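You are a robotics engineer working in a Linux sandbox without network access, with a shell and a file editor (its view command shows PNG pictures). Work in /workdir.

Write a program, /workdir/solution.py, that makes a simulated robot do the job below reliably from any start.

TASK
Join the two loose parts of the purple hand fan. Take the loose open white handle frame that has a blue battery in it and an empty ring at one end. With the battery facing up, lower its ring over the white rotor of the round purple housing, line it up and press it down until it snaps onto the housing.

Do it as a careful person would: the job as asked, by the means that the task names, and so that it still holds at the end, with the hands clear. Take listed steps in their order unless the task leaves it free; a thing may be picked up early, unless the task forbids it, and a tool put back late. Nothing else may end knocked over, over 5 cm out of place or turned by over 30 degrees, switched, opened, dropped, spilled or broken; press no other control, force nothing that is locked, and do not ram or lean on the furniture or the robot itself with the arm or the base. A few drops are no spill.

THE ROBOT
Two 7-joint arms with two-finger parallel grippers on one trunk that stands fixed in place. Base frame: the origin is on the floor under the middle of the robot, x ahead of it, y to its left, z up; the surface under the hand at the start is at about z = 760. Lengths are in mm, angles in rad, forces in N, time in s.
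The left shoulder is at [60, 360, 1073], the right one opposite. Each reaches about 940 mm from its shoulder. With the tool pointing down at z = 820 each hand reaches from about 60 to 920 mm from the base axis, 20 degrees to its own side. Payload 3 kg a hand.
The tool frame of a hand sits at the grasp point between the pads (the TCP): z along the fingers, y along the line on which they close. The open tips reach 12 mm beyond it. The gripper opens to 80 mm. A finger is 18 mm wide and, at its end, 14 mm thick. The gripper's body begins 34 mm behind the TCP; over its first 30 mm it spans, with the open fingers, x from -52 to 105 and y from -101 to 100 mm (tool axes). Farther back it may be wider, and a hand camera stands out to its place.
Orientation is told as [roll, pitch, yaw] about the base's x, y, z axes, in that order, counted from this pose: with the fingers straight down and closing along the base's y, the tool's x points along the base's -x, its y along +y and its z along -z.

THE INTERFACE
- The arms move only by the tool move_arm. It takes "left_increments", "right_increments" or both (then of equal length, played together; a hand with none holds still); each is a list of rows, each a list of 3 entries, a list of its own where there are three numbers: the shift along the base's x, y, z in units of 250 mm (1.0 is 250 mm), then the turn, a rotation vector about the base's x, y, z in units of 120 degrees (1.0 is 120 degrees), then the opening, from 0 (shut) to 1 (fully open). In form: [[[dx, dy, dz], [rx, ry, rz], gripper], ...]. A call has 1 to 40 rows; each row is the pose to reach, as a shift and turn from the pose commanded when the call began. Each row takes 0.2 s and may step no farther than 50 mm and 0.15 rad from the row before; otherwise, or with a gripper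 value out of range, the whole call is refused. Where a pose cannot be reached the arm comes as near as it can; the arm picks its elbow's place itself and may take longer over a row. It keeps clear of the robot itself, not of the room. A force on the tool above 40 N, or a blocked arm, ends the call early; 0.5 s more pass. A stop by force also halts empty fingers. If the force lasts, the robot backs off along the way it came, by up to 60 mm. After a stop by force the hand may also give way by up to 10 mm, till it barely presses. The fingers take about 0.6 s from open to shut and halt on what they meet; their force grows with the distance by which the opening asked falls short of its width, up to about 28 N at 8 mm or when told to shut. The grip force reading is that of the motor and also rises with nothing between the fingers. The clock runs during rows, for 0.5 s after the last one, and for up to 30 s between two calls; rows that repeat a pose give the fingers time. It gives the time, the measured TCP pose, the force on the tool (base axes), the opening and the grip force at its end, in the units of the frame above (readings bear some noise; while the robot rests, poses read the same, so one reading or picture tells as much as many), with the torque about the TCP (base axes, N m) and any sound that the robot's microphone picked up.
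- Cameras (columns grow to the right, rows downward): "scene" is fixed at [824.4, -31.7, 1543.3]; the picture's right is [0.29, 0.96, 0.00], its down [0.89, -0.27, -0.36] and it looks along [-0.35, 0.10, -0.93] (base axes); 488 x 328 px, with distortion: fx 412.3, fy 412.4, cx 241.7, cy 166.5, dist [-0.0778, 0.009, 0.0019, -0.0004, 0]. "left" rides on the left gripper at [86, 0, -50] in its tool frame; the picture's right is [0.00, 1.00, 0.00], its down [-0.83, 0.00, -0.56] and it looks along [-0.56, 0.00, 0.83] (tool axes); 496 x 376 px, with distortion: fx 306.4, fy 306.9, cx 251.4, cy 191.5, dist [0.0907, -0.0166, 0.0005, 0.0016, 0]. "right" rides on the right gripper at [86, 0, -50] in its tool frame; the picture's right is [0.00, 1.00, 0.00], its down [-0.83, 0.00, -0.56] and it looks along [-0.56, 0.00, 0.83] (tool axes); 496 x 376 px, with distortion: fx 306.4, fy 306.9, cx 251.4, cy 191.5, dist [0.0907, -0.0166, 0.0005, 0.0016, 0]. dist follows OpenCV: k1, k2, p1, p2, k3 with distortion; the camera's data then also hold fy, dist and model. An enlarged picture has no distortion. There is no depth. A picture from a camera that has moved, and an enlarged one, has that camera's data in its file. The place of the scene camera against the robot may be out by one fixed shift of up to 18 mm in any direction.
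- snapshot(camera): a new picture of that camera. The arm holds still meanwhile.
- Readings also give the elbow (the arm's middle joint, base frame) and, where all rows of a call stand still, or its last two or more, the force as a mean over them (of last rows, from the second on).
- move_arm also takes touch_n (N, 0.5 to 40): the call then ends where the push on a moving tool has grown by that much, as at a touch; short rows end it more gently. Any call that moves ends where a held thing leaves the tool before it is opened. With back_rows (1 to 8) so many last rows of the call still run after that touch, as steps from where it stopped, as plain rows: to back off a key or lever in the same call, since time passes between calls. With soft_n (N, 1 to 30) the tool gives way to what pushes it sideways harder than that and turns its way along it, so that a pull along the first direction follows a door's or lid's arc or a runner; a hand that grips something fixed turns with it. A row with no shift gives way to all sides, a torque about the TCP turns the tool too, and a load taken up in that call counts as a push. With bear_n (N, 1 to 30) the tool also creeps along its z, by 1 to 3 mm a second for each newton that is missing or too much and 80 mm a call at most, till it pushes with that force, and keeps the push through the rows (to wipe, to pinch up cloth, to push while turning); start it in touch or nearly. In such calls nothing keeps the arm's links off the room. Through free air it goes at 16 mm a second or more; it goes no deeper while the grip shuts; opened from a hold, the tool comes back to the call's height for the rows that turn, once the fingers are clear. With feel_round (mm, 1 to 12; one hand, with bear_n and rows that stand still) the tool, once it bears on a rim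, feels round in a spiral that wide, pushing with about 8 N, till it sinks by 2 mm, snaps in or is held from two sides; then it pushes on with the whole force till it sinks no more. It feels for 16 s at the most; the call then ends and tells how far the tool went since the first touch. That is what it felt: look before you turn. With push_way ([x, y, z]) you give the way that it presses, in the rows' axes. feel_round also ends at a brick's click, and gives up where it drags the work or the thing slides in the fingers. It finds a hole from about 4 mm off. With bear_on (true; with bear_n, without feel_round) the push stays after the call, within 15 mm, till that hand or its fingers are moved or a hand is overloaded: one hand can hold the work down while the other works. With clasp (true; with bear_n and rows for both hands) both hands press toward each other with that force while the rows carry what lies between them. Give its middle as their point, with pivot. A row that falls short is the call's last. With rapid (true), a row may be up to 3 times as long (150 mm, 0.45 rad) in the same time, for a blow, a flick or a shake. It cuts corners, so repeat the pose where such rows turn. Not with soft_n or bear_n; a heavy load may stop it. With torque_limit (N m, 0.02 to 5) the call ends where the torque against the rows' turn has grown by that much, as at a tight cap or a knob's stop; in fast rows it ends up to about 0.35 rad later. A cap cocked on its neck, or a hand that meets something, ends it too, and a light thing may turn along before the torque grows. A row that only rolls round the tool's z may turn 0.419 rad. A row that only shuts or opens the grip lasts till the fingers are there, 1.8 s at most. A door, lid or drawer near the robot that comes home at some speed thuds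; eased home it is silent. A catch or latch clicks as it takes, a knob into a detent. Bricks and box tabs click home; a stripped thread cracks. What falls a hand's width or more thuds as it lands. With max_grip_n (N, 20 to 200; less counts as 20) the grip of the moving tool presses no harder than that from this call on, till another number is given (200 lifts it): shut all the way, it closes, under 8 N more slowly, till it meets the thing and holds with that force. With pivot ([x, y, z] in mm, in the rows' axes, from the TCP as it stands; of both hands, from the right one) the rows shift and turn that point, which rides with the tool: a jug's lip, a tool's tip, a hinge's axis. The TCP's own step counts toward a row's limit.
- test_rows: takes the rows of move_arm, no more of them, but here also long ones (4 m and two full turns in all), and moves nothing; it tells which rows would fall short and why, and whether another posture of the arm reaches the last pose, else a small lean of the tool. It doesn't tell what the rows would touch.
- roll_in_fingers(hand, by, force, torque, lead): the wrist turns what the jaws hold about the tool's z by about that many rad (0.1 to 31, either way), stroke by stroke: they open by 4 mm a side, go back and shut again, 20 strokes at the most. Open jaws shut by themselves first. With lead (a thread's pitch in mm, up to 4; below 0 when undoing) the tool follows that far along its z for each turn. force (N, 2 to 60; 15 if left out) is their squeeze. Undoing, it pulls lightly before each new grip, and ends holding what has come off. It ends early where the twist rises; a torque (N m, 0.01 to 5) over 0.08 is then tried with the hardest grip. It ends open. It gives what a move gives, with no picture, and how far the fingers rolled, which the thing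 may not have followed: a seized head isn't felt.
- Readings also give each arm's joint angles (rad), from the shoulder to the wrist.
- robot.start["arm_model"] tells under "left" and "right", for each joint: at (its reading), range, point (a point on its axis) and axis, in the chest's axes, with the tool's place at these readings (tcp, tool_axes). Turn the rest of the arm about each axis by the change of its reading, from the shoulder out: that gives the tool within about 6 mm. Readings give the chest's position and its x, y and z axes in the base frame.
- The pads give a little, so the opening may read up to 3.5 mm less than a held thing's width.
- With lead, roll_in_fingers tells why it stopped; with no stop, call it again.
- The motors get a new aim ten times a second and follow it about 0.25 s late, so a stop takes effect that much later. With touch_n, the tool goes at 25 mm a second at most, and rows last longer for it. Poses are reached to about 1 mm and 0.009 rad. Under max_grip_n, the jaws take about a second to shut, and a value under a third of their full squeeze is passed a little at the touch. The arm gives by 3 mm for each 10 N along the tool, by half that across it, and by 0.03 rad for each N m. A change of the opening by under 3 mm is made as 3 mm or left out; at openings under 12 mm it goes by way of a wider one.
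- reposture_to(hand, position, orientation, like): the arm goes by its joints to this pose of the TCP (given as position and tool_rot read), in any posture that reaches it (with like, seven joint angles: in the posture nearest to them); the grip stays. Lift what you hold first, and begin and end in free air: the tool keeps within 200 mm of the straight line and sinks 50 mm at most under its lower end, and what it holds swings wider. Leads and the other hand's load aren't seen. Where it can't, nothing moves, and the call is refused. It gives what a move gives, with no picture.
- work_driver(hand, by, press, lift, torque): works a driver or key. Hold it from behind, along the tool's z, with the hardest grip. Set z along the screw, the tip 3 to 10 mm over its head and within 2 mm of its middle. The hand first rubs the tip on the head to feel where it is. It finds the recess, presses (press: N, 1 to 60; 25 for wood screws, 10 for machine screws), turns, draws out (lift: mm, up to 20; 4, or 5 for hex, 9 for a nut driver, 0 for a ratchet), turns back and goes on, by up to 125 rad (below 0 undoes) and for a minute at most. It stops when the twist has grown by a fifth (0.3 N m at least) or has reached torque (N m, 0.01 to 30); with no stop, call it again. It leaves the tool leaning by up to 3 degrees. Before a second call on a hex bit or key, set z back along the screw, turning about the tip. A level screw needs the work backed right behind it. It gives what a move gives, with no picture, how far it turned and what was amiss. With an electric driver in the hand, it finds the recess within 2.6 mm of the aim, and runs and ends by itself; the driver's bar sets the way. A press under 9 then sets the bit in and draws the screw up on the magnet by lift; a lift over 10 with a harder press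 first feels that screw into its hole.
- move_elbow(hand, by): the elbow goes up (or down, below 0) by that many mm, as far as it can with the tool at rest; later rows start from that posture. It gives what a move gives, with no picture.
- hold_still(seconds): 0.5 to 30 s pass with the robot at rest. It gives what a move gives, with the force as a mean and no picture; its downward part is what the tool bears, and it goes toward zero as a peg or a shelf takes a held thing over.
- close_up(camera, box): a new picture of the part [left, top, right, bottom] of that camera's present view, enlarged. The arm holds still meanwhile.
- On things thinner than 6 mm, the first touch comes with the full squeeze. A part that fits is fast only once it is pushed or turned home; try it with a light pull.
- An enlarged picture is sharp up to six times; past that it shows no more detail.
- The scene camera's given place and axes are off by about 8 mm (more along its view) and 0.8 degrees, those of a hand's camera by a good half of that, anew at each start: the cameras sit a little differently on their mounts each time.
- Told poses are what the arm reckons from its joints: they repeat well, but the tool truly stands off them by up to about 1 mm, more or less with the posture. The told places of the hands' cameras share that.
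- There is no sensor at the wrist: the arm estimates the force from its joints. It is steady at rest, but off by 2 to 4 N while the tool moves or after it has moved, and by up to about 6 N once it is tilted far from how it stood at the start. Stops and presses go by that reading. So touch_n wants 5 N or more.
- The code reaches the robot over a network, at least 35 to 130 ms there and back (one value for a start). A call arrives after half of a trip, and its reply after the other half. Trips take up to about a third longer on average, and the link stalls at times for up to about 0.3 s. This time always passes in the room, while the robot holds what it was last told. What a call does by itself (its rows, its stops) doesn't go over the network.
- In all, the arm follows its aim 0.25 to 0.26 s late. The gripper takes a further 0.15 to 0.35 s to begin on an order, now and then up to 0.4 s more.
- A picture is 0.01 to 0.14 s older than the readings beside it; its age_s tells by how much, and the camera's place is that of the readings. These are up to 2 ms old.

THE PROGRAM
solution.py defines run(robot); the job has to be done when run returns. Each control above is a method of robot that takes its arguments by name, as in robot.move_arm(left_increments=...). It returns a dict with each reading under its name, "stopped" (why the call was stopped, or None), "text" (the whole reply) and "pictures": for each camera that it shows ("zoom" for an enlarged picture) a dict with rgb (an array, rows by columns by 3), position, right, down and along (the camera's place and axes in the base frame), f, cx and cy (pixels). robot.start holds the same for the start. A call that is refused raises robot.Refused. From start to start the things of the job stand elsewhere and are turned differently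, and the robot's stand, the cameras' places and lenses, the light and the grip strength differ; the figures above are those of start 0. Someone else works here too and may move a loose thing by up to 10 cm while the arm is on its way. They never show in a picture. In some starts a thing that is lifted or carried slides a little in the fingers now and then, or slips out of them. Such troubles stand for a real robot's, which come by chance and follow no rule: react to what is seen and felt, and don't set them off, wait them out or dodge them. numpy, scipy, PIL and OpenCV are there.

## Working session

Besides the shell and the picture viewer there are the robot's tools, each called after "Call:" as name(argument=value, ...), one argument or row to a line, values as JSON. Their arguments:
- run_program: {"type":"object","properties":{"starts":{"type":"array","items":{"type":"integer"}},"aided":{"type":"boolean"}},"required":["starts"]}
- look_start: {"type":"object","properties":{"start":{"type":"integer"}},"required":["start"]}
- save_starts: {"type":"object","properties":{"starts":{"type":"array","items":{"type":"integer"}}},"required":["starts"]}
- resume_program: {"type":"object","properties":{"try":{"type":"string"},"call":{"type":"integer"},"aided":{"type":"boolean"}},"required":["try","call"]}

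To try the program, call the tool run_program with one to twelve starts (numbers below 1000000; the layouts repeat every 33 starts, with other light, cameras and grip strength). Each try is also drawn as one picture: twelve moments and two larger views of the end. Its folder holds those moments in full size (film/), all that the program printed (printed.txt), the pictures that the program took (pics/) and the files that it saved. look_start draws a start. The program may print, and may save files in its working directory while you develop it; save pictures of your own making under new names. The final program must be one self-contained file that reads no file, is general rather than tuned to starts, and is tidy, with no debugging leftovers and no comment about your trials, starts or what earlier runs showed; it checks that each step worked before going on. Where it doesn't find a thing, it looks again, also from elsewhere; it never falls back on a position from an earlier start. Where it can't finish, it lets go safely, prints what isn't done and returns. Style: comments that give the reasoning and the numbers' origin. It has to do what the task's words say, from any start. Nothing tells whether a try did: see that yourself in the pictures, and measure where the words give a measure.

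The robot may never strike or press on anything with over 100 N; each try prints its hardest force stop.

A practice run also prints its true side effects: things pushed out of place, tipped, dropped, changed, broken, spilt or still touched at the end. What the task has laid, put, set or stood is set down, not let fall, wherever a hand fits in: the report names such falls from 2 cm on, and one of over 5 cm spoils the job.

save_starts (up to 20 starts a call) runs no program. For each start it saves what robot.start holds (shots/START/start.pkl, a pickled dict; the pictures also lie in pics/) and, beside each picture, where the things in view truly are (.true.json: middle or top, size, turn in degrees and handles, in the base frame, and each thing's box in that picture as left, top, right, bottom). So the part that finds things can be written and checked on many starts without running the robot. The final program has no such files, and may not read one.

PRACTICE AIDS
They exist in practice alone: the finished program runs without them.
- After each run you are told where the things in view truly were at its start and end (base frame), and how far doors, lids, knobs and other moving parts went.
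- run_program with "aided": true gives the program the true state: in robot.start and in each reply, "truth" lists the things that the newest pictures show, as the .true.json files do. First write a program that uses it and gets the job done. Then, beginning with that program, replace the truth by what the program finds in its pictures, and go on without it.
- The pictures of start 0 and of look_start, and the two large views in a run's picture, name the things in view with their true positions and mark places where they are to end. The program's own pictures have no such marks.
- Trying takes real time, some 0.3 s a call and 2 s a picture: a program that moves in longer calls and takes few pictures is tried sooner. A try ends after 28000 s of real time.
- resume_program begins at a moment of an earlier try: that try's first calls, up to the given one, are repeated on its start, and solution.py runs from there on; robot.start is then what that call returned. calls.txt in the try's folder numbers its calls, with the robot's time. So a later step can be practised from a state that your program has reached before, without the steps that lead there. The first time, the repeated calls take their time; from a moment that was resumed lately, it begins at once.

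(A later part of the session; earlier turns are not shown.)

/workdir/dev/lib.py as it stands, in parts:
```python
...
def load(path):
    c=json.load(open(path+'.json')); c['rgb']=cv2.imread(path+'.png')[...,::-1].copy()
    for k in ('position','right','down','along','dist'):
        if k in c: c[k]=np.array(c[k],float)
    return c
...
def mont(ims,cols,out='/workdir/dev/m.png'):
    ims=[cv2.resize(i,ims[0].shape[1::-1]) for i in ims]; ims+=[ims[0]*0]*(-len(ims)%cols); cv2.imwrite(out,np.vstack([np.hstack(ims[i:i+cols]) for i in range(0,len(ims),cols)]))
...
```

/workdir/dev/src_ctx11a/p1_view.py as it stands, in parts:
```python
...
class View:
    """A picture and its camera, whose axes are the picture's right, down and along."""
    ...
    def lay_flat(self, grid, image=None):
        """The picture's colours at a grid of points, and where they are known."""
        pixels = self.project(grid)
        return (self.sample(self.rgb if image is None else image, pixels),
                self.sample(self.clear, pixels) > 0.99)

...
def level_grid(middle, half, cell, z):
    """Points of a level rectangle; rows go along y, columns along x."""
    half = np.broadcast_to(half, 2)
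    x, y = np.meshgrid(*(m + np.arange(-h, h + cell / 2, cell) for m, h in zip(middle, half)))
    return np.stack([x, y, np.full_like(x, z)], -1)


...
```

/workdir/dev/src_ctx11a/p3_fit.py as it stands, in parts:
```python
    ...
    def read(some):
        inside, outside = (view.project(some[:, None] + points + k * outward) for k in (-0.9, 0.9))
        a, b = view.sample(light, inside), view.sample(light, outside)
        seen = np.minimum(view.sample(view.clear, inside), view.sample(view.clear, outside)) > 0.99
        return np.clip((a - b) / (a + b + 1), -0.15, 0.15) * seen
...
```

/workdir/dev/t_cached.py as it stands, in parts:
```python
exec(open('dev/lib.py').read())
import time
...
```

View /workdir/runs/053_start155/film.png

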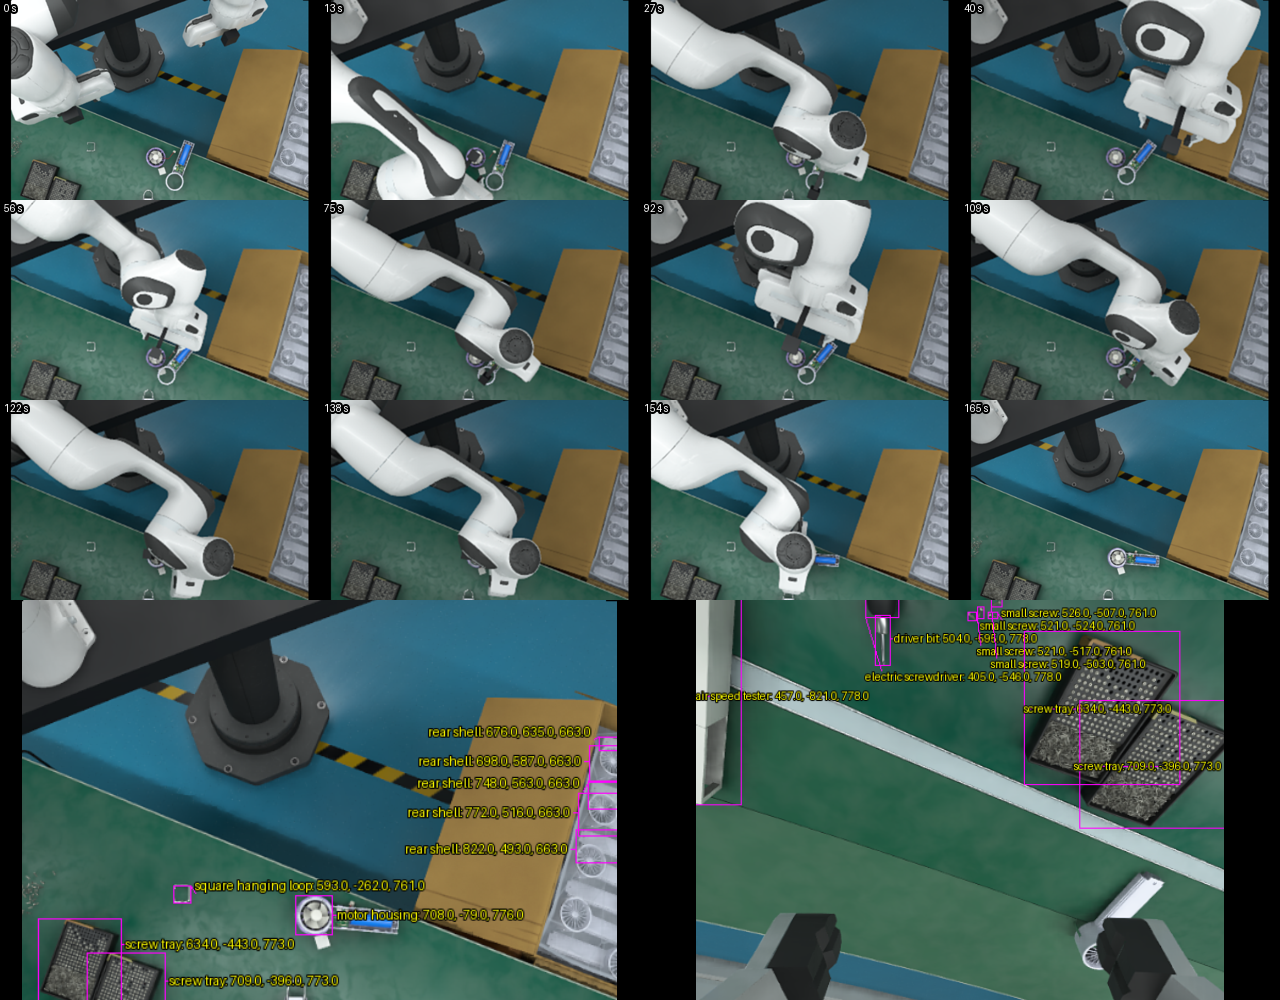

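```bash
cd /workdir && cat > dev/flat155.py <<'E'
exec(open('dev/lib.py').read())
d=sys.argv[1]; c=np.array([float(sys.argv[2]),float(sys.argv[3])]); names=sys.argv[4:]
ims=[]
for n in names:
    v=View(load(d+'/pics/'+n),'right'); g=level_grid(c,100,0.5,763)
    rgb,k=v.lay_flat(g); im=np.ascontiguousarray(rgb[...,::-1].astype('u1').transpose(1,0,2))
    cv2.putText(im,n,(5,20),0,0.6,(0,255,255),2); ims.append(im)
mont(ims,4)
E
python dev/flat155.py runs/053_start155 725 -40 004_right 017_right 027_right 033_right 048_right 059_right 066_right 081_right 088_right 105_right 110_right 117_right
```

```text
(no output)
```

View /workdir/dev/m.png

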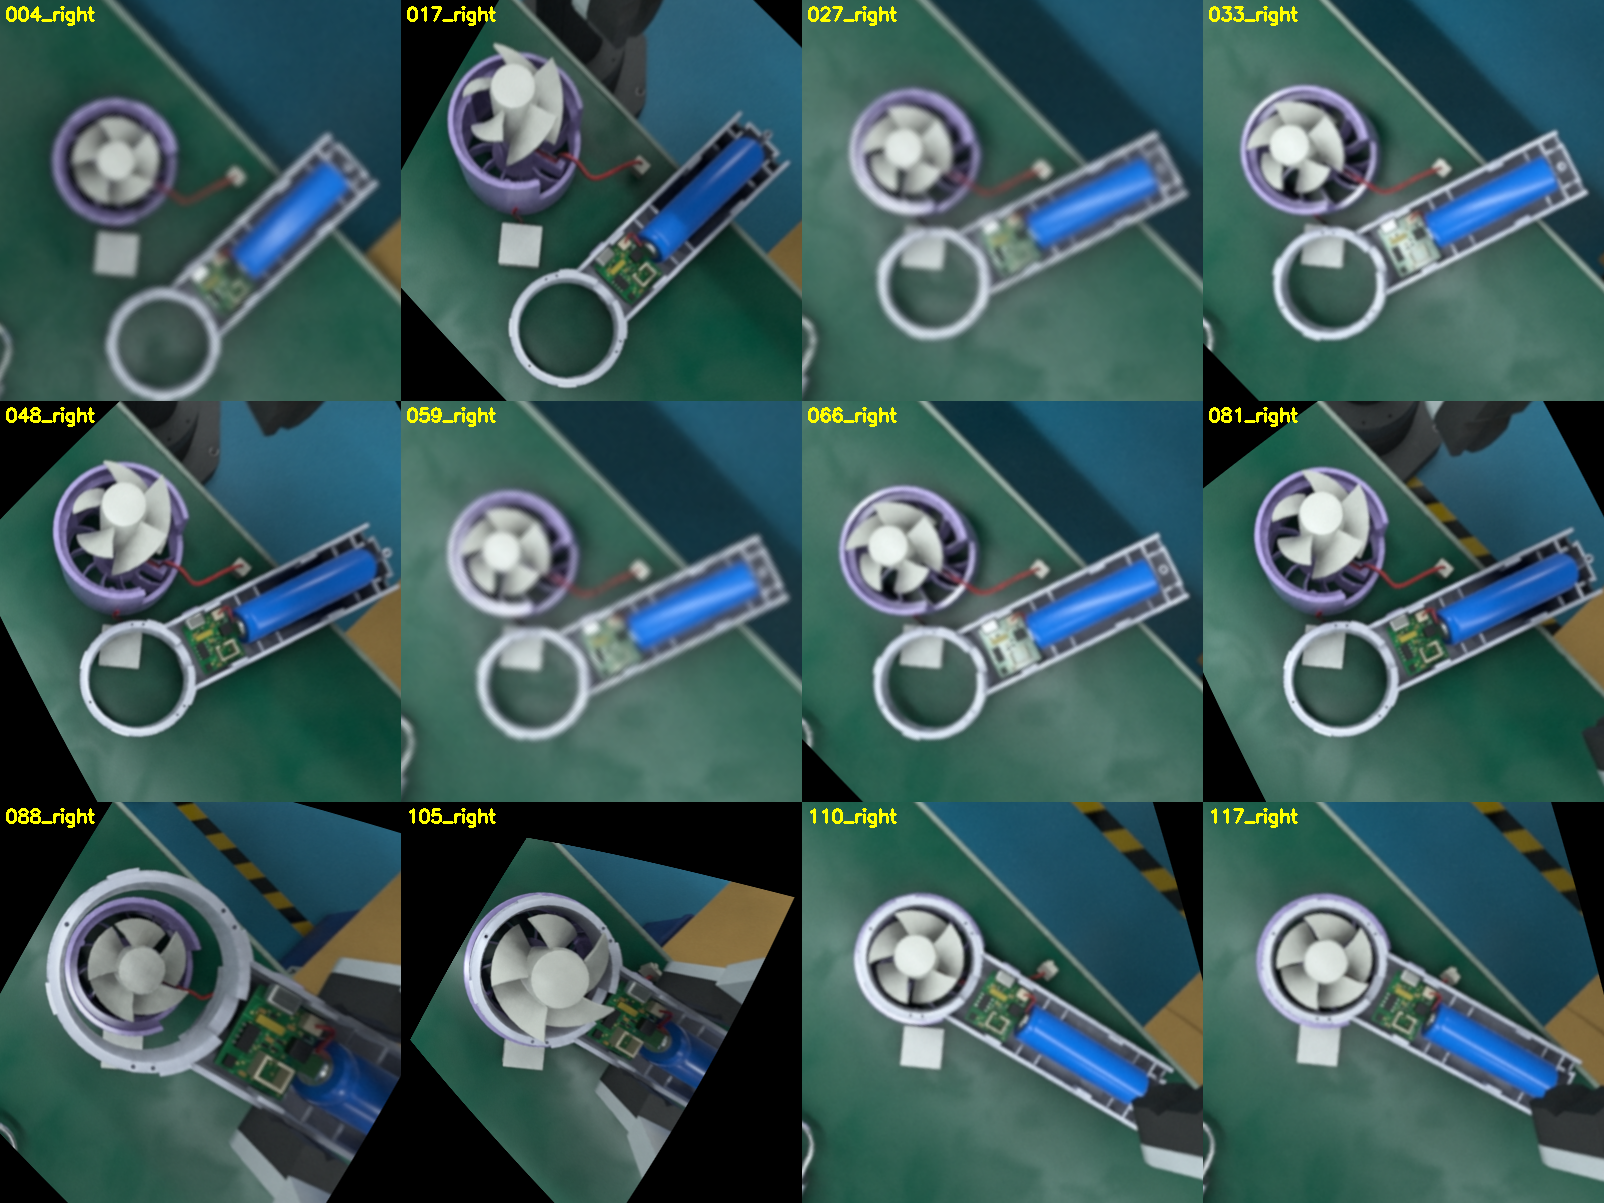

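```bash
cd /workdir && cat > solution.py <<'E'
def run(robot):
    for cam in ("right", "scene"):
        r = robot.snapshot(camera=cam)
        for t in r.get("truth") or []:
            if t["name"] in ("motor plug", "motor housing", "cooling plate", "motor lead"):
                print(cam, t["name"], t["centre"], t.get("yaw"), t.get("tilt"), t.get("size"))
E
python - <<'E'
import cv2,numpy as np
ims=[cv2.imread('/workdir/runs/053_start155/pics/%s_right.png'%n) for n in ('105','110','117')]
cv2.imwrite('/workdir/dev/m.png',np.hstack(ims))
E
```

```text
(no output)
```

Call:
resume_program(
  try="053_start155",
  call=95,
  aided=true,
)

```text
start 155: the program ran to its end; ended at 159 s after 2 calls; force stops 0; side effects: plug was pushed out of place; picture: runs/054_start155/film.png
truly, at the start (base frame, mm): motor housing middle [705.0, -83.0, 773.0], turned 151.0 degrees; square hanging loop middle [593.0, -262.0, 761.0], turned 159.0 degrees; fan rotor middle [705.0, -83.0, 793.0], turned to 0.0 degrees (shut 0.0, open 360.0); motor lead middle [718.0, -44.0, 775.0]; cooling plate middle [751.0, -81.0, 762.0], turned 85.0 degrees; motor plug middle [711.0, -22.0, 763.0], turned 139.0 degrees; screw tray middle [634.0, -443.0, 773.0], turned -129.0 degrees; screw tray middle [709.0, -396.0, 773.0], turned -131.0 degrees; round hanging loop middle [800.0, -147.0, 769.0], turned -115.0 degrees; fan button middle [755.0, -44.0, 768.0], slid to -0.0 (shut 0.0, open 1.0); battery cell middle [733.0, 3.0, 772.0], turned -135.0 degrees; handle frame middle [757.0, -22.0, 771.0], turned -135.0 degrees; long carton flap middle [664.0, 336.0, 648.0], turned to 215.6 degrees (shut 0.0, open 180.0); handle frame middle [879.0, -185.0, 781.0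], turned -115.0 degrees; outer carton flap middle [672.0, 333.0, 622.0], turned to 213.6 degrees (shut 0.0, open 180.0); rear shell middle [879.0, -185.0, 793.0], turned -115.0 degrees
truly, at the end (base frame, mm): motor housing middle [708.0, -79.0, 776.0], turned 152.0 degrees; fan button middle [710.0, -38.0, 780.0], slid to -0.0 (shut 0.0, open 1.0); fan rotor middle [709.0, -77.0, 796.0], turned to 1.4 degrees (shut 0.0, open 360.0); handle frame middle [732.0, -33.0, 781.0], turned 152.0 degrees; battery cell middle [748.0, -2.0, 777.0], turned 152.0 degrees; motor lead middle [719.0, -43.0, 768.0]; motor plug middle [713.0, -17.0, 764.0], turned 131.0 degrees; cooling plate middle [748.0, -83.0, 763.0], turned 85.0 degrees; round hanging loop middle [800.0, -147.0, 769.0], turned -115.0 degrees; handle frame middle [879.0, -185.0, 781.0], turned -115.0 degrees; rear shell middle [879.0, -185.0, 793.0], turned -115.0 degrees; square hanging loop middle [593.0, -262.0, 761.0], turned 159.0 degrees; rear shell middle [698.0, 587.0, 663.0], turned 135.0 degrees; rear shell middle [676.0, 635.0, 663.0], turned -45.0 degrees; screw tray middle [709.0, -396.0, 773.0], turned -131.0 degrees; rear shell middle [772.0, 516.0, 663.0], turned 135.0 degrees
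truly, parts that move: fan rotor turns from 0 (shut) to 360 (open) degrees: 0 at the start, 0 to 1.4 on the way, 1.4 at the end; fan button slides from 0 (shut) to 1 (open) mm: -0 at the start, -0 to -0 on the way, -0 at the end; long carton flap turns from 0 (shut) to 180 (open) degrees: 215.6 at the start, 215.6 to 215.6 on the way, 215.6 at the end; outer carton flap turns from 0 (shut) to 180 (open) degrees: 213.6 at the start, 213.6 to 213.6 on the way, 213.6 at the end; fan rotor turns from 0 (shut) to 360 (open) degrees: 0 at the start, 0 to 0 on the way, -0 at the end; fan rotor turns from 0 (shut) to 360 (open) degrees: -0 at the start, -0 to -0 on the way, -0 at the end; fan rotor turns from 0 (shut) to 360 (open) degrees: 0.8 at the start, 0.4 to 1.3 on the way, 1.3 at the end; fan rotor turns from 0 (shut) to 360 (open) degrees: 1.4 at the start, 1.4 to 1.4 on the way, 1.4 at the end
right motor housing [708.0, -79.0, 776.0] 152.0 7 [59.0, 59.0, 26.0]
right motor lead [719.0, -43.0, 768.0] None None None
right motor plug [713.0, -17.0, 764.0] 131.0 52 [6.0, 8.0, 6.0]
right cooling plate [748.0, -83.0, 763.0] 85.0 4 [20.0, 20.0, 4.0]
scene motor housing [708.0, -79.0, 776.0] 152.0 7 [59.0, 59.0, 26.0]
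scene motor lead [719.0, -43.0, 768.0] None None None
scene motor plug [713.0, -17.0, 764.0] 131.0 52 [6.0, 8.0, 6.0]
scene cooling plate [748.0, -83.0, 763.0] 85.0 4 [20.0, 20.0, 4.0]
```

Call:
resume_program(
  try="053_start155",
  call=89,
  aided=true,
)

```text
start 155: the program ran to its end; ended at 146 s after 2 calls; force stops 0; side effects: plug was pushed out of place; picture: runs/055_start155/film.png
truly, at the start (base frame, mm): motor housing middle [705.0, -83.0, 773.0], turned 151.0 degrees; square hanging loop middle [593.0, -262.0, 761.0], turned 159.0 degrees; fan rotor middle [705.0, -83.0, 793.0], turned to 0.0 degrees (shut 0.0, open 360.0); motor lead middle [718.0, -44.0, 775.0]; cooling plate middle [751.0, -81.0, 762.0], turned 85.0 degrees; motor plug middle [711.0, -22.0, 763.0], turned 139.0 degrees; screw tray middle [634.0, -443.0, 773.0], turned -129.0 degrees; screw tray middle [709.0, -396.0, 773.0], turned -131.0 degrees; round hanging loop middle [800.0, -147.0, 769.0], turned -115.0 degrees; fan button middle [755.0, -44.0, 768.0], slid to -0.0 (shut 0.0, open 1.0); battery cell middle [733.0, 3.0, 772.0], turned -135.0 degrees; handle frame middle [757.0, -22.0, 771.0], turned -135.0 degrees; long carton flap middle [664.0, 336.0, 648.0], turned to 215.6 degrees (shut 0.0, open 180.0); handle frame middle [879.0, -185.0, 781.0], turned -115.0 degrees; outer carton flap middle [672.0, 333.0, 622.0], turned to 213.6 degrees (shut 0.0, open 180.0); rear shell middle [879.0, -185.0, 793.0], turned -115.0 degrees
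truly, at the end (base frame, mm): motor housing middle [707.0, -81.0, 773.0], turned 152.0 degrees; fan button middle [711.0, -39.0, 780.0], slid to -0.0 (shut 0.0, open 1.0); fan rotor middle [707.0, -80.0, 793.0], turned to 1.3 degrees (shut 0.0, open 360.0); handle frame middle [733.0, -36.0, 780.0], turned 150.0 degrees; battery cell middle [750.0, -6.0, 776.0], turned 150.0 degrees; motor plug middle [710.0, -18.0, 764.0], turned 142.0 degrees; motor lead middle [717.0, -43.0, 768.0]; cooling plate middle [750.0, -81.0, 762.0], turned 85.0 degrees; round hanging loop middle [800.0, -147.0, 769.0], turned -115.0 degrees; handle frame middle [879.0, -185.0, 781.0], turned -115.0 degrees; rear shell middle [879.0, -185.0, 793.0], turned -115.0 degrees; square hanging loop middle [593.0, -262.0, 761.0], turned 159.0 degrees; rear shell middle [698.0, 587.0, 663.0], turned 135.0 degrees; rear shell middle [676.0, 635.0, 663.0], turned -45.0 degrees; screw tray middle [709.0, -396.0, 773.0], turned -131.0 degrees; rear shell middle [772.0, 516.0, 663.0], turned 135.0 degrees
truly, parts that move: fan rotor turns from 0 (shut) to 360 (open) degrees: 0 at the start, 0 to 1.3 on the way, 1.3 at the end; fan button slides from 0 (shut) to 1 (open) mm: -0 at the start, -0 to -0 on the way, -0 at the end; long carton flap turns from 0 (shut) to 180 (open) degrees: 215.6 at the start, 215.6 to 215.6 on the way, 215.6 at the end; outer carton flap turns from 0 (shut) to 180 (open) degrees: 213.6 at the start, 213.6 to 213.6 on the way, 213.6 at the end; fan rotor turns from 0 (shut) to 360 (open) degrees: 0 at the start, 0 to 0 on the way, -0 at the end; fan rotor turns from 0 (shut) to 360 (open) degrees: -0 at the start, -0 to -0 on the way, -0 at the end; fan rotor turns from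 0 (shut) to 360 (open) degrees: 0.8 at the start, 0.4 to 1.3 on the way, 1.3 at the end
right motor housing [707.0, -81.0, 773.0] 152.0 0 [59.0, 59.0, 26.0]
right motor plug [710.0, -18.0, 764.0] 142.0 47 [6.0, 8.0, 6.0]
right motor lead [717.0, -43.0, 768.0] None None None
right cooling plate [750.0, -81.0, 762.0] 85.0 0 [20.0, 20.0, 4.0]
scene motor housing [707.0, -81.0, 773.0] 152.0 0 [59.0, 59.0, 26.0]
scene motor plug [710.0, -18.0, 764.0] 142.0 47 [6.0, 8.0, 6.0]
scene motor lead [717.0, -43.0, 768.0] None None None
scene cooling plate [750.0, -81.0, 762.0] 85.0 0 [20.0, 20.0, 4.0]
```

```bash
cd /workdir && cp dev/final_candidate_3.py solution.py
```

```text
(no output)
```

View /workdir/dev/m.png

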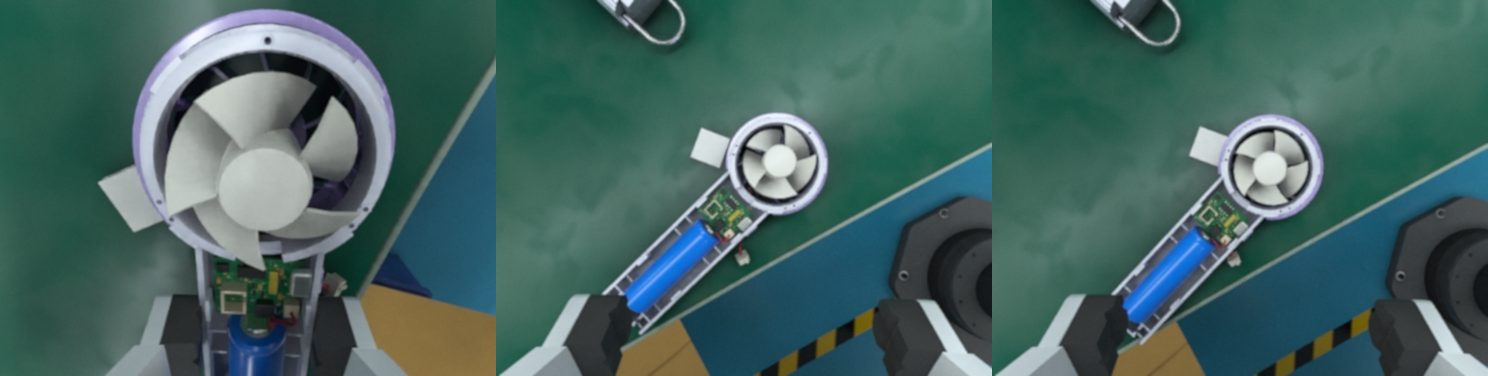

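```bash
cd /workdir && for d in runs/0*; do [ -f $d/log.txt ] || continue; n=$(grep -c "COOLER ('motor plug" $d/log.txt); [ $n -gt 0 ] || continue; python - $d <<'E'
import sys,re
d=sys.argv[1]; L=[eval(l.split('COOLER')[1]) for l in open(d+'/log.txt') if "COOLER ('motor plug" in l]
s=int(d.split('start')[1])
print(d[5:],'L%d'%(s%33),'first',L[0][2:],'last',L[-1][2:],'max tilt',max(x[3] for x in L), 'moved %.0f'%(sum((a-b)**2 for a,b in zip(L[0][1],L[-1][1]))**.5))
E
done | tail -100
```

```text
032_start78 L12 first (-97.0, 0) last (-110.0, 21) max tilt 27 moved 1
032_start79 L13 first (22.0, 0) last (26.0, 67) max tilt 81 moved 44
032_start80 L14 first (-37.0, 0) last (-36.0, 22) max tilt 26 moved 20
032_start81 L15 first (143.0, 29) last (137.0, 4) max tilt 29 moved 7
032_start82 L16 first (-66.0, 0) last (-64.0, 26) max tilt 34 moved 7
032_start83 L17 first (-132.0, 0) last (-144.0, 23) max tilt 27 moved 2
032_start84 L18 first (107.0, 0) last (100.0, 19) max tilt 26 moved 14
032_start85 L19 first (157.0, 0) last (158.0, 24) max tilt 30 moved 6
032_start86 L20 first (-107.0, 0) last (-120.0, 21) max tilt 27 moved 1
032_start87 L21 first (-125.0, 0) last (-138.0, 22) max tilt 26 moved 1
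032_start88 L22 first (71.0, 0) last (70.0, 19) max tilt 31 moved 16
032_start89 L23 first (139.0, 0) last (126.0, 22) max tilt 29 moved 2
036_start17 L17 first (-132.0, 0) last (-146.0, 29) max tilt 32 moved 2
036_start22 L22 first (71.0, 0) last (72.0, 5) max tilt 8 moved 15
036_start23 L23 first (139.0, 0) last (129.0, 23) max tilt 28 moved 1
036_start9 L9 first (172.0, 0) last (161.0, 22) max tilt 29 moved 3
037_start17 L17 first (-132.0, 0) last (-145.0, 22) max tilt 26 moved 2
037_start22 L22 first (71.0, 0) last (61.0, 23) max tilt 27 moved 3
037_start23 L23 first (139.0, 0) last (99.0, 25) max tilt 42 moved 55
037_start56 L23 first (139.0, 0) last (129.0, 24) max tilt 30 moved 1
038_start17 L17 first (-132.0, 0) last (-144.0, 25) max tilt 31 moved 2
038_start23 L23 first (139.0, 0) last (131.0, 22) max tilt 26 moved 3
038_start50 L17 first (-132.0, 0) last (-144.0, 24) max tilt 41 moved 2
038_start56 L23 first (139.0, 0) last (127.0, 21) max tilt 29 moved 2
049_start101 L2 first (56.0, 0) last (34.0, 23) max tilt 37 moved 33
049_start113 L14 first (-37.0, 0) last (-46.0, 26) max tilt 26 moved 10
049_start145 L13 first (22.0, 0) last (-13.0, 23) max tilt 29 moved 22
049_start68 L2 first (56.0, 0) last (38.0, 20) max tilt 32 moved 28
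051_start134 L2 first (56.0, 0) last (32.0, 19) max tilt 29 moved 28
051_start2 L2 first (56.0, 0) last (43.0, 21) max tilt 26 moved 47
051_start35 L2 first (56.0, 0) last (42.0, 21) max tilt 33 moved 37
```

```bash
cd /workdir && cat > dev/x_probe.py <<'E'
def run(robot):
    for cam in ("right", "scene"):
        r = robot.snapshot(camera=cam)
        for t in r.get("truth") or []:
            if t["name"] in ("motor plug", "motor housing", "motor lead"):
                print(cam, t["name"], t["centre"], t.get("yaw"), t.get("tilt"))
    print(robot.start["right_position"], robot.start["right_finger_gap"], robot.start["right_ft_force"])
E
cp dev/x_probe.py solution.py
```

```text
(no output)
```

Call:
resume_program(
  try="053_start155",
  call=65,
  aided=true,
)

```text
start 155: the program ran to its end; ended at 109 s after 2 calls; force stops 0; side effects: none; picture: runs/056_start155/film.png
truly, at the start (base frame, mm): motor housing middle [705.0, -83.0, 773.0], turned 151.0 degrees; square hanging loop middle [593.0, -262.0, 761.0], turned 159.0 degrees; fan rotor middle [705.0, -83.0, 793.0], turned to 0.0 degrees (shut 0.0, open 360.0); motor lead middle [718.0, -44.0, 775.0]; cooling plate middle [751.0, -81.0, 762.0], turned 85.0 degrees; motor plug middle [711.0, -22.0, 763.0], turned 139.0 degrees; screw tray middle [634.0, -443.0, 773.0], turned -129.0 degrees; screw tray middle [709.0, -396.0, 773.0], turned -131.0 degrees; round hanging loop middle [800.0, -147.0, 769.0], turned -115.0 degrees; fan button middle [755.0, -44.0, 768.0], slid to -0.0 (shut 0.0, open 1.0); battery cell middle [733.0, 3.0, 772.0], turned -135.0 degrees; handle frame middle [757.0, -22.0, 771.0], turned -135.0 degrees; long carton flap middle [664.0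, 336.0, 648.0], turned to 215.6 degrees (shut 0.0, open 180.0); handle frame middle [879.0, -185.0, 781.0], turned -115.0 degrees; outer carton flap middle [672.0, 333.0, 622.0], turned to 213.6 degrees (shut 0.0, open 180.0); rear shell middle [879.0, -185.0, 793.0], turned -115.0 degrees
truly, at the end (base frame, mm): motor housing middle [705.0, -83.0, 773.0], turned 151.0 degrees; motor lead middle [718.0, -44.0, 775.0]; handle frame middle [744.0, -27.0, 771.0], turned -153.0 degrees; battery cell middle [728.0, 4.0, 771.0], turned -153.0 degrees; fan button middle [735.0, -47.0, 768.0], slid to -0.0 (shut 0.0, open 1.0); fan rotor middle [705.0, -83.0, 793.0], turned to 0.0 degrees (shut 0.0, open 360.0); motor plug middle [711.0, -22.0, 763.0], turned 139.0 degrees; cooling plate lead middle [737.0, -83.0, 765.0]; cooling plate middle [751.0, -81.0, 762.0], turned 85.0 degrees; round hanging loop middle [800.0, -147.0, 769.0], turned -115.0 degrees; handle frame middle [879.0, -185.0, 781.0], turned -115.0 degrees; rear shell middle [879.0, -185.0, 793.0], turned -115.0 degrees; square hanging loop middle [593.0, -262.0, 761.0], turned 159.0 degrees; rear shell middle [698.0, 587.0, 663.0], turned 135.0 degrees; rear shell middle [676.0, 635.0, 663.0], turned -45.0 degrees; screw tray middle [709.0, -396.0, 773.0], turned -131.0 degrees
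truly, parts that move: fan rotor turns from 0 (shut) to 360 (open) degrees: 0 at the start, 0 to 0 on the way, 0 at the end; fan button slides from 0 (shut) to 1 (open) mm: -0 at the start, -0 to -0 on the way, -0 at the end; long carton flap turns from 0 (shut) to 180 (open) degrees: 215.6 at the start, 215.6 to 215.6 on the way, 215.6 at the end; outer carton flap turns from 0 (shut) to 180 (open) degrees: 213.6 at the start, 213.6 to 213.6 on the way, 213.6 at the end; fan rotor turns from 0 (shut) to 360 (open) degrees: 0 at the start, 0 to 0 on the way, 0 at the end; fan rotor turns from 0 (shut) to 360 (open) degrees: -0 at the start, -0 to -0 on the way, -0 at the end
right motor housing [705.0, -83.0, 773.0] 151.0 0
right motor lead [718.0, -44.0, 775.0] None None
right motor plug [711.0, -22.0, 763.0] 139.0 0
scene motor housing [705.0, -83.0, 773.0] 151.0 0
scene motor lead [718.0, -44.0, 775.0] None None
scene motor plug [711.0, -22.0, 763.0] 139.0 0
[743.6, -21.7, 852.8] 79.9 [0.2, 2.6, 1.0]
```

Call:
resume_program(
  try="053_start155",
  call=79,
  aided=true,
)

```text
start 155: the program ran to its end; ended at 128 s after 2 calls; force stops 0; side effects: plug was pushed out of place; frame is still touched; picture: runs/057_start155/film.png
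truly, at the start (base frame, mm): motor housing middle [705.0, -83.0, 773.0], turned 151.0 degrees; square hanging loop middle [593.0, -262.0, 761.0], turned 159.0 degrees; fan rotor middle [705.0, -83.0, 793.0], turned to 0.0 degrees (shut 0.0, open 360.0); motor lead middle [718.0, -44.0, 775.0]; cooling plate middle [751.0, -81.0, 762.0], turned 85.0 degrees; motor plug middle [711.0, -22.0, 763.0], turned 139.0 degrees; screw tray middle [634.0, -443.0, 773.0], turned -129.0 degrees; screw tray middle [709.0, -396.0, 773.0], turned -131.0 degrees; round hanging loop middle [800.0, -147.0, 769.0], turned -115.0 degrees; fan button middle [755.0, -44.0, 768.0], slid to -0.0 (shut 0.0, open 1.0); battery cell middle [733.0, 3.0, 772.0], turned -135.0 degrees; handle frame middle [757.0, -22.0, 771.0], turned -135.0 degrees; long carton flap middle [664.0, 336.0, 648.0], turned to 215.6 degrees (shut 0.0, open 180.0); handle frame middle [879.0, -185.0, 781.0], turned -115.0 degrees; outer carton flap middle [672.0, 333.0, 622.0], turned to 213.6 degrees (shut 0.0, open 180.0); rear shell middle [879.0, -185.0, 793.0], turned -115.0 degrees
truly, at the end (base frame, mm): motor housing middle [708.0, -80.0, 773.0], turned 156.0 degrees; handle frame middle [732.0, -34.0, 787.0], turned 151.0 degrees; fan button middle [710.0, -38.0, 785.0], slid to -0.0 (shut 0.0, open 1.0); battery cell middle [749.0, -4.0, 787.0], turned 151.0 degrees; motor lead middle [717.0, -43.0, 767.0]; motor plug middle [711.0, -17.0, 764.0], turned 127.0 degrees; fan rotor middle [707.0, -80.0, 793.0], turned to 0.4 degrees (shut 0.0, open 360.0); cooling plate middle [750.0, -82.0, 762.0], turned 87.0 degrees; round hanging loop middle [800.0, -147.0, 769.0], turned -115.0 degrees; rear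 shell middle [879.0, -185.0, 793.0], turned -115.0 degrees; square hanging loop middle [593.0, -262.0, 761.0], turned 159.0 degrees; screw tray middle [709.0, -396.0, 773.0], turned -131.0 degrees; rear shell middle [698.0, 587.0, 663.0], turned 135.0 degrees; rear shell middle [676.0, 635.0, 663.0], turned -45.0 degrees; long carton flap middle [664.0, 336.0, 648.0], turned to 215.6 degrees (shut 0.0, open 180.0); rear shell middle [772.0, 516.0, 663.0], turned 135.0 degrees
truly, parts that move: fan rotor turns from 0 (shut) to 360 (open) degrees: 0 at the start, 0 to 0.8 on the way, 0.4 at the end; fan button slides from 0 (shut) to 1 (open) mm: -0 at the start, -0 to -0 on the way, -0 at the end; long carton flap turns from 0 (shut) to 180 (open) degrees: 215.6 at the start, 215.6 to 215.6 on the way, 215.6 at the end; outer carton flap turns from 0 (shut) to 180 (open) degrees: 213.6 at the start, 213.6 to 213.6 on the way, 213.6 at the end
right motor housing [707.0, -80.0, 773.0] 156.0 1
right motor lead [717.0, -43.0, 767.0] None None
right motor plug [711.0, -17.0, 764.0] 127.0 57
scene motor housing [707.0, -80.0, 773.0] 156.0 1
scene motor lead [717.0, -43.0, 767.0] None None
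scene motor plug [711.0, -17.0, 764.0] 127.0 57
[734.2, -30.0, 793.5] 33.0 [-2.0, 3.1, 7.7]
```

Call:
resume_program(
  try="053_start155",
  call=85,
  aided=true,
)

```text
start 155: the program ran to its end; ended at 139 s after 2 calls; force stops 0; side effects: plug was pushed out of place; frame is still touched; picture: runs/058_start155/film.png
truly, at the start (base frame, mm): motor housing middle [705.0, -83.0, 773.0], turned 151.0 degrees; square hanging loop middle [593.0, -262.0, 761.0], turned 159.0 degrees; fan rotor middle [705.0, -83.0, 793.0], turned to 0.0 degrees (shut 0.0, open 360.0); motor lead middle [718.0, -44.0, 775.0]; cooling plate middle [751.0, -81.0, 762.0], turned 85.0 degrees; motor plug middle [711.0, -22.0, 763.0], turned 139.0 degrees; screw tray middle [634.0, -443.0, 773.0], turned -129.0 degrees; screw tray middle [709.0, -396.0, 773.0], turned -131.0 degrees; round hanging loop middle [800.0, -147.0, 769.0], turned -115.0 degrees; fan button middle [755.0, -44.0, 768.0], slid to -0.0 (shut 0.0, open 1.0); battery cell middle [733.0, 3.0, 772.0], turned -135.0 degrees; handle frame middle [757.0, -22.0, 771.0], turned -135.0 degrees; long carton flap middle [664.0, 336.0, 648.0], turned to 215.6 degrees (shut 0.0, open 180.0); handle frame middle [879.0, -185.0, 781.0], turned -115.0 degrees; outer carton flap middle [672.0, 333.0, 622.0], turned to 213.6 degrees (shut 0.0, open 180.0); rear shell middle [879.0, -185.0, 793.0], turned -115.0 degrees
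truly, at the end (base frame, mm): motor housing middle [707.0, -80.0, 773.0], turned 152.0 degrees; handle frame middle [733.0, -36.0, 782.0], turned 150.0 degrees; fan button middle [711.0, -40.0, 781.0], slid to -0.0 (shut 0.0, open 1.0); motor lead middle [717.0, -44.0, 767.0]; battery cell middle [750.0, -6.0, 780.0], turned 150.0 degrees; motor plug middle [710.0, -18.0, 764.0], turned 139.0 degrees; fan rotor middle [707.0, -80.0, 793.0], turned to 1.3 degrees (shut 0.0, open 360.0); cooling plate middle [750.0, -81.0, 762.0], turned 85.0 degrees; round hanging loop middle [800.0, -147.0, 769.0], turned -115.0 degrees; rear shell middle [879.0, -185.0, 793.0], turned -115.0 degrees; square hanging loop middle [593.0, -262.0, 761.0], turned 159.0 degrees; screw tray middle [709.0, -396.0, 773.0], turned -131.0 degrees; rear shell middle [698.0, 587.0, 663.0], turned 135.0 degrees; rear shell middle [676.0, 635.0, 663.0], turned -45.0 degrees; long carton flap middle [664.0, 336.0, 648.0], turned to 215.6 degrees (shut 0.0, open 180.0); rear shell middle [772.0, 516.0, 663.0], turned 135.0 degrees
truly, parts that move: fan rotor turns from 0 (shut) to 360 (open) degrees: 0 at the start, 0 to 1.3 on the way, 1.3 at the end; fan button slides from 0 (shut) to 1 (open) mm: -0 at the start, -0 to -0 on the way, -0 at the end; long carton flap turns from 0 (shut) to 180 (open) degrees: 215.6 at the start, 215.6 to 215.6 on the way, 215.6 at the end; outer carton flap turns from 0 (shut) to 180 (open) degrees: 213.6 at the start, 213.6 to 213.6 on the way, 213.6 at the end
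right motor housing [707.0, -80.0, 773.0] 152.0 0
right motor lead [717.0, -44.0, 767.0] None None
right motor plug [710.0, -18.0, 764.0] 139.0 50
scene motor housing [707.0, -80.0, 773.0] 152.0 0
scene motor lead [717.0, -44.0, 767.0] None None
scene motor plug [710.0, -18.0, 764.0] 139.0 50
[734.5, -32.1, 788.1] 33.0 [-2.0, 2.2, 6.5]
```

```bash
cd /workdir && cp dev/final_candidate_3.py solution.py; sed -n '/seat_ring/,$p' runs/032_start79/log.txt | grep -E "COOLER|seat_ring|let_go|press_ring|pick_frame|shift" | cut -c1-150 | head -40; grep -B3 -A3 "COOLER ('motor plug" runs/032_start79/log.txt | cut -c1-170 | head -70
```

```text
seat_ring t 166.3 cpu 45
   COOLER ('motor plug', (898.0, -296.0, 765.0), 24.0, 47)
   COOLER ('motor plug', (897.0, -295.0, 765.0), 27.0, 53)
   COOLER ('motor plug', (898.0, -293.0, 765.0), 24.0, 66)
   COOLER ('cooling plate', (839.0, -326.0, 762.0), -20.0, 0)
let_go t 174.0 cpu 46
   COOLER ('motor plug', (897.0, -292.0, 764.0), 24.0, 81)
press_ring t 179.9 cpu 46
   COOLER ('cooling plate', (839.0, -324.0, 762.0), -19.0, 0)
   COOLER ('motor plug', (896.0, -295.0, 765.0), 27.0, 60)
   COOLER ('cooling plate', (839.0, -324.0, 763.0), -18.0, 7)
   COOLER ('motor plug', (897.0, -295.0, 764.0), 26.0, 67)
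   COOLER ('cooling plate', (839.0, -324.0, 762.0), -18.0, 3)
survey t 38.9 cpu 13
  PLAN (33.9, 'right', -13, False, ('right', array([-12.6,  23.6,   0. ]), 50, 10)) room 72
shift_housing t 38.9 cpu 20
   COOLER ('motor plug', (898.0, -339.0, 763.0), 22.0, 0)
     move r 12 [ 835.26 -289.38  861.12] [123.82  10.  ] err [ 0.04 -0.92  0.08] F [0.7, -0.3, 0.5] gap 74.2 q3 0.644 q7 -1.695    motor[846.0, -306.0, 773.0]/34.0/0
   fit_housing guess [ 846.4  -306.    760.12    0.      0.    -56.18] -> (array([ 846.28, -306.07,  759.87,    0.03,    0.06,  -56.46]), 0.96, 186)
     move r 2 [ 846.28 -306.07  822.12] [123.82  10.  ] err [-0.28 -0.13 -0.82] F [-0.7, -0.5, 0.7] gap 74.2 q3 0.609 q7 -1.73    motor[846.0, -306.0, 773.0]/34.0/0
     move r 7 [ 846.28 -306.07  786.12] [123.82  10.  ] err [-0.08 -0.33  0.18] F [0.8, 1.0, -0.3] gap 74.2 q3 0.583 q7 -1.728    motor[846.0, -306.0, 773.0]/34.0/0
   COOLER ('motor plug', (898.0, -339.0, 763.0), 22.0, 1)
     move r 5 [ 846.28 -306.07  786.12] [123.82  10.  ] err [-0.08 -0.33  0.08] F [1.5, 1.1, -0.2] gap 58.0 q3 0.583 q7 -1.726    motor[846.0, -306.0, 773.0]/34.0/0
   COOLER ('cooling plate', (838.0, -325.0, 762.0), -26.0, 0)
   COOLER ('motor plug', (899.0, -299.0, 764.0), 13.0, 23)
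     move r 15 [ 833.68 -282.47  786.12] [173.82  10.  ] err [0.12 0.07 0.08] F [-1.1, -0.9, -0.3] gap 58.0 q3 0.731 q7 -2.515    motor[833.0, -283.0, 773.0]/84.0/0
     move r 5 [ 833.68 -282.47  786.12] [173.82  10.  ] err [0.12 0.07 0.08] F [-1.2, -1.3, -0.4] gap 74.2 q3 0.731 q7 -2.515    motor[833.0, -283.0, 773.0]/84.0/0
     move r 5 [ 833.68 -282.47  826.12] [173.82  10.  ] err [ 0.12 -0.03 -0.42] F [-1.3, -0.2, 0.2] gap 74.2 q3 0.757 q7 -2.524    motor[833.0, -283.0, 773.0]/84.0/0
--
   fit_housing guess [ 833.25 -282.16  760.36    0.      0.     -6.22] -> None
     move r 3 [ 888.95 -288.15  827.58] [ -6.11 -18.05] err [-0.25 -0.45  0.42] F [-0.2, -1.2, -0.7] gap 33.1 q3 0.183 q7 0.367   ('ring-h', array([ 0.12,  0.58, 49.66, -
     move r 6 [ 888.79 -288.44  805.97] [ -5.81 -18.1 ] err [-0.19 -0.26 -0.37] F [-1.4, -0.3, 0.6] gap 33.1 q3 0.18 q7 0.356   ('ring-h', array([-0.02, -0.04, 27.37, -0.
   COOLER ('motor plug', (899.0, -299.0, 764.0), 13.0, 22)
     move r 2 [ 888.73 -288.62  801.76] [ -6.03 -18.27] err [-0.03 -0.78 -0.06] F [-0.2, -0.9, 0.9] gap 33.1 q3 0.173 q7 0.365   ('ring-h', array([ 0.22, -0.39, 23.3 , -0
   COOLER ('motor plug', (900.0, -298.0, 764.0), 12.0, 35)
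     move r 2 [ 888.58 -288.08  798.45] [ -5.86 -18.26] err [0.02 0.08 0.35] F [-2.3, -0.8, 1.0] gap 33.1 q3 0.171 q7 0.368   ('ring-h', array([-0.03,  1.  , 20.4 , -0.23
seat_ring t 166.3 cpu 45
   COOLER ('motor plug', (898.0, -296.0, 765.0), 24.0, 47)
     move r 6 [ 888.52 -288.93  791.04] [ -5.68 -18.25] err [ 0.18 -0.27  3.86] F [1.2, -0.9, 6.4] gap 33.1 q3 0.173 q7 0.354   ('ring-h', array([ 0.17, -0.69, 16.56, -0.
   fit_held_frame guess [ 833.35 -282.86  776.92   -0.34    0.05   -5.92] -> (array([ 833.36, -282.83,  776.97,   -0.37,   -0.01,   -5.92]), 0.63, 119)
   COOLER ('motor plug', (897.0, -295.0, 765.0), 27.0, 53)
     move r 4 [ 888.37 -288.61  787.42] [ -5.98 -18.24] err [ 0.13 -0.49  4.78] F [0.0, -0.8, 8.2] gap 33.1 q3 0.173 q7 0.354   ('ring-h', array([-0.06, -0.58, 14.02, -0.
   COOLER ('motor plug', (898.0, -293.0, 765.0), 24.0, 66)
   COOLER ('cooling plate', (839.0, -326.0, 762.0), -20.0, 0)
     move r 16 [ 888.37 -288.61  787.42] [ -5.98 -18.24] err [-0.57 -0.49  1.48] F [-1.4, -1.3, 2.1] gap 33.1 q3 0.171 q7 0.361   ('ring-h', array([-0.71, -0.21, 10.62,  
   fit_held_frame guess [ 832.51 -282.29  770.98    0.01   -0.01   -6.25] -> None
clear_hands t 174.0 cpu 46
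let_go t 174.0 cpu 46
   COOLER ('motor plug', (897.0, -292.0, 764.0), 24.0, 81)
     move r 5 [ 888.37 -288.61  787.42] [ -5.98 -18.24] err [ 0.03 -1.09 -0.12] F [-1.2, -0.1, 0.7] gap 46.1 q3 0.168 q7 0.365    motor[832.0, -283.0, 773.0]/82.0/0
     move r 6 [ 888.37 -288.61  822.42] [ -5.98 -18.24] err [-0.37 -0.19 -0.12] F [0.4, 1.5, -0.1] gap 46.1 q3 0.173 q7 0.361    motor[832.0, -283.0, 773.0]/82.0/0
     move r 5 [ 888.37 -288.61  870.36] [ -5.98 -18.24] err [-0.77 -0.79 -0.06] F [1.0, 0.9, -0.9] gap 46.1 q3 0.183 q7 0.353    motor[832.0, -283.0, 773.0]/82.0/0
--
     move r 19 [ 832.27 -282.82  827.96] [-6.23  0.  ] err [ 0.23 -0.58 -0.26] F [-1.3, -2.3, -0.1] gap 46.1 q3 0.25 q7 0.312    motor[832.0, -283.0, 773.0]/82.0/0
     move r 3 [ 832.27 -282.82  811.96] [-6.23  0.  ] err [-0.17 -0.48 -0.06] F [-1.9, -1.4, 1.3] gap 46.1 q3 0.244 q7 0.314    motor[832.0, -283.0, 773.0]/82.0/0
   COOLER ('cooling plate', (839.0, -324.0, 762.0), -19.0, 0)
   COOLER ('motor plug', (896.0, -295.0, 765.0), 27.0, 60)
     move r 20 [ 832.27 -282.82  782.4 ] [-6.23  0.  ] err [ 0.23 -0.38 20.1 ] F [-1.6, -2.2, 2.5] gap 46.1 q3 0.239 q7 0.311 stopped in row 17 (right hand): the force on
   COOLER ('cooling plate', (839.0, -324.0, 763.0), -18.0, 7)
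   COOLER ('motor plug', (897.0, -295.0, 764.0), 26.0, 67)
     move r 5 [ 832.27 -282.82  832.96] [-6.23  0.  ] err [-0.07  0.22 -0.26] F [-1.0, -1.1, -0.1] gap 46.1 q3 0.246 q7 0.307    motor[834.0, -282.0, 777.0]/82.0/8
see_frame_on_housing t 196.5 cpu 47
   COOLER ('cooling plate', (839.0, -324.0, 762.0), -18.0, 3)
```

```bash
cd /workdir && cp dev/x_probe.py solution.py
```

```text
(no output)
```

Call:
resume_program(
  try="053_start155",
  call=74,
  aided=true,
)

```text
start 155: the program ran to its end; ended at 121 s after 2 calls; force stops 0; side effects: plug was pushed out of place; frame is still touched; picture: runs/059_start155/film.png
truly, at the start (base frame, mm): motor housing middle [705.0, -83.0, 773.0], turned 151.0 degrees; square hanging loop middle [593.0, -262.0, 761.0], turned 159.0 degrees; fan rotor middle [705.0, -83.0, 793.0], turned to 0.0 degrees (shut 0.0, open 360.0); motor lead middle [718.0, -44.0, 775.0]; cooling plate middle [751.0, -81.0, 762.0], turned 85.0 degrees; motor plug middle [711.0, -22.0, 763.0], turned 139.0 degrees; screw tray middle [634.0, -443.0, 773.0], turned -129.0 degrees; screw tray middle [709.0, -396.0, 773.0], turned -131.0 degrees; round hanging loop middle [800.0, -147.0, 769.0], turned -115.0 degrees; fan button middle [755.0, -44.0, 768.0], slid to -0.0 (shut 0.0, open 1.0); battery cell middle [733.0, 3.0, 772.0], turned -135.0 degrees; handle frame middle [757.0, -22.0, 771.0], turned -135.0 degrees; long carton flap middle [664.0, 336.0, 648.0], turned to 215.6 degrees (shut 0.0, open 180.0); handle frame middle [879.0, -185.0, 781.0], turned -115.0 degrees; outer carton flap middle [672.0, 333.0, 622.0], turned to 213.6 degrees (shut 0.0, open 180.0); rear shell middle [879.0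, -185.0, 793.0], turned -115.0 degrees
truly, at the end (base frame, mm): motor housing middle [707.0, -80.0, 773.0], turned 156.0 degrees; handle frame middle [732.0, -35.0, 826.0], turned 151.0 degrees; fan button middle [711.0, -38.0, 823.0], slid to -0.0 (shut 0.0, open 1.0); battery cell middle [749.0, -4.0, 827.0], turned 151.0 degrees; motor lead middle [719.0, -40.0, 770.0]; fan rotor middle [707.0, -80.0, 793.0], turned to 0.8 degrees (shut 0.0, open 360.0); cooling plate middle [750.0, -82.0, 762.0], turned 87.0 degrees; round hanging loop middle [800.0, -147.0, 769.0], turned -115.0 degrees; rear shell middle [879.0, -185.0, 793.0], turned -115.0 degrees; square hanging loop middle [593.0, -262.0, 761.0], turned 159.0 degrees; rear shell middle [698.0, 587.0, 663.0], turned 135.0 degrees; screw tray middle [709.0, -396.0, 773.0], turned -131.0 degrees; rear shell middle [676.0, 635.0, 663.0], turned -45.0 degrees; rear shell middle [772.0, 516.0, 663.0], turned 135.0 degrees; rear shell middle [748.0, 563.0, 663.0], turned -45.0 degrees; long carton flap middle [664.0, 336.0, 648.0], turned to 215.6 degrees (shut 0.0, open 180.0)
truly, parts that move: fan rotor turns from 0 (shut) to 360 (open) degrees: 0 at the start, 0 to 0.8 on the way, 0.8 at the end; fan button slides from 0 (shut) to 1 (open) mm: -0 at the start, -0 to -0 on the way, -0 at the end; long carton flap turns from 0 (shut) to 180 (open) degrees: 215.6 at the start, 215.6 to 215.6 on the way, 215.6 at the end; outer carton flap turns from 0 (shut) to 180 (open) degrees: 213.6 at the start, 213.6 to 213.6 on the way, 213.6 at the end
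right motor housing [707.0, -80.0, 773.0] 156.0 0
right motor lead [719.0, -40.0, 770.0] None None
scene motor housing [707.0, -80.0, 773.0] 156.0 0
scene motor lead [719.0, -40.0, 770.0] None None
[734.5, -30.3, 832.8] 33.0 [-0.7, 3.5, -0.1]
```

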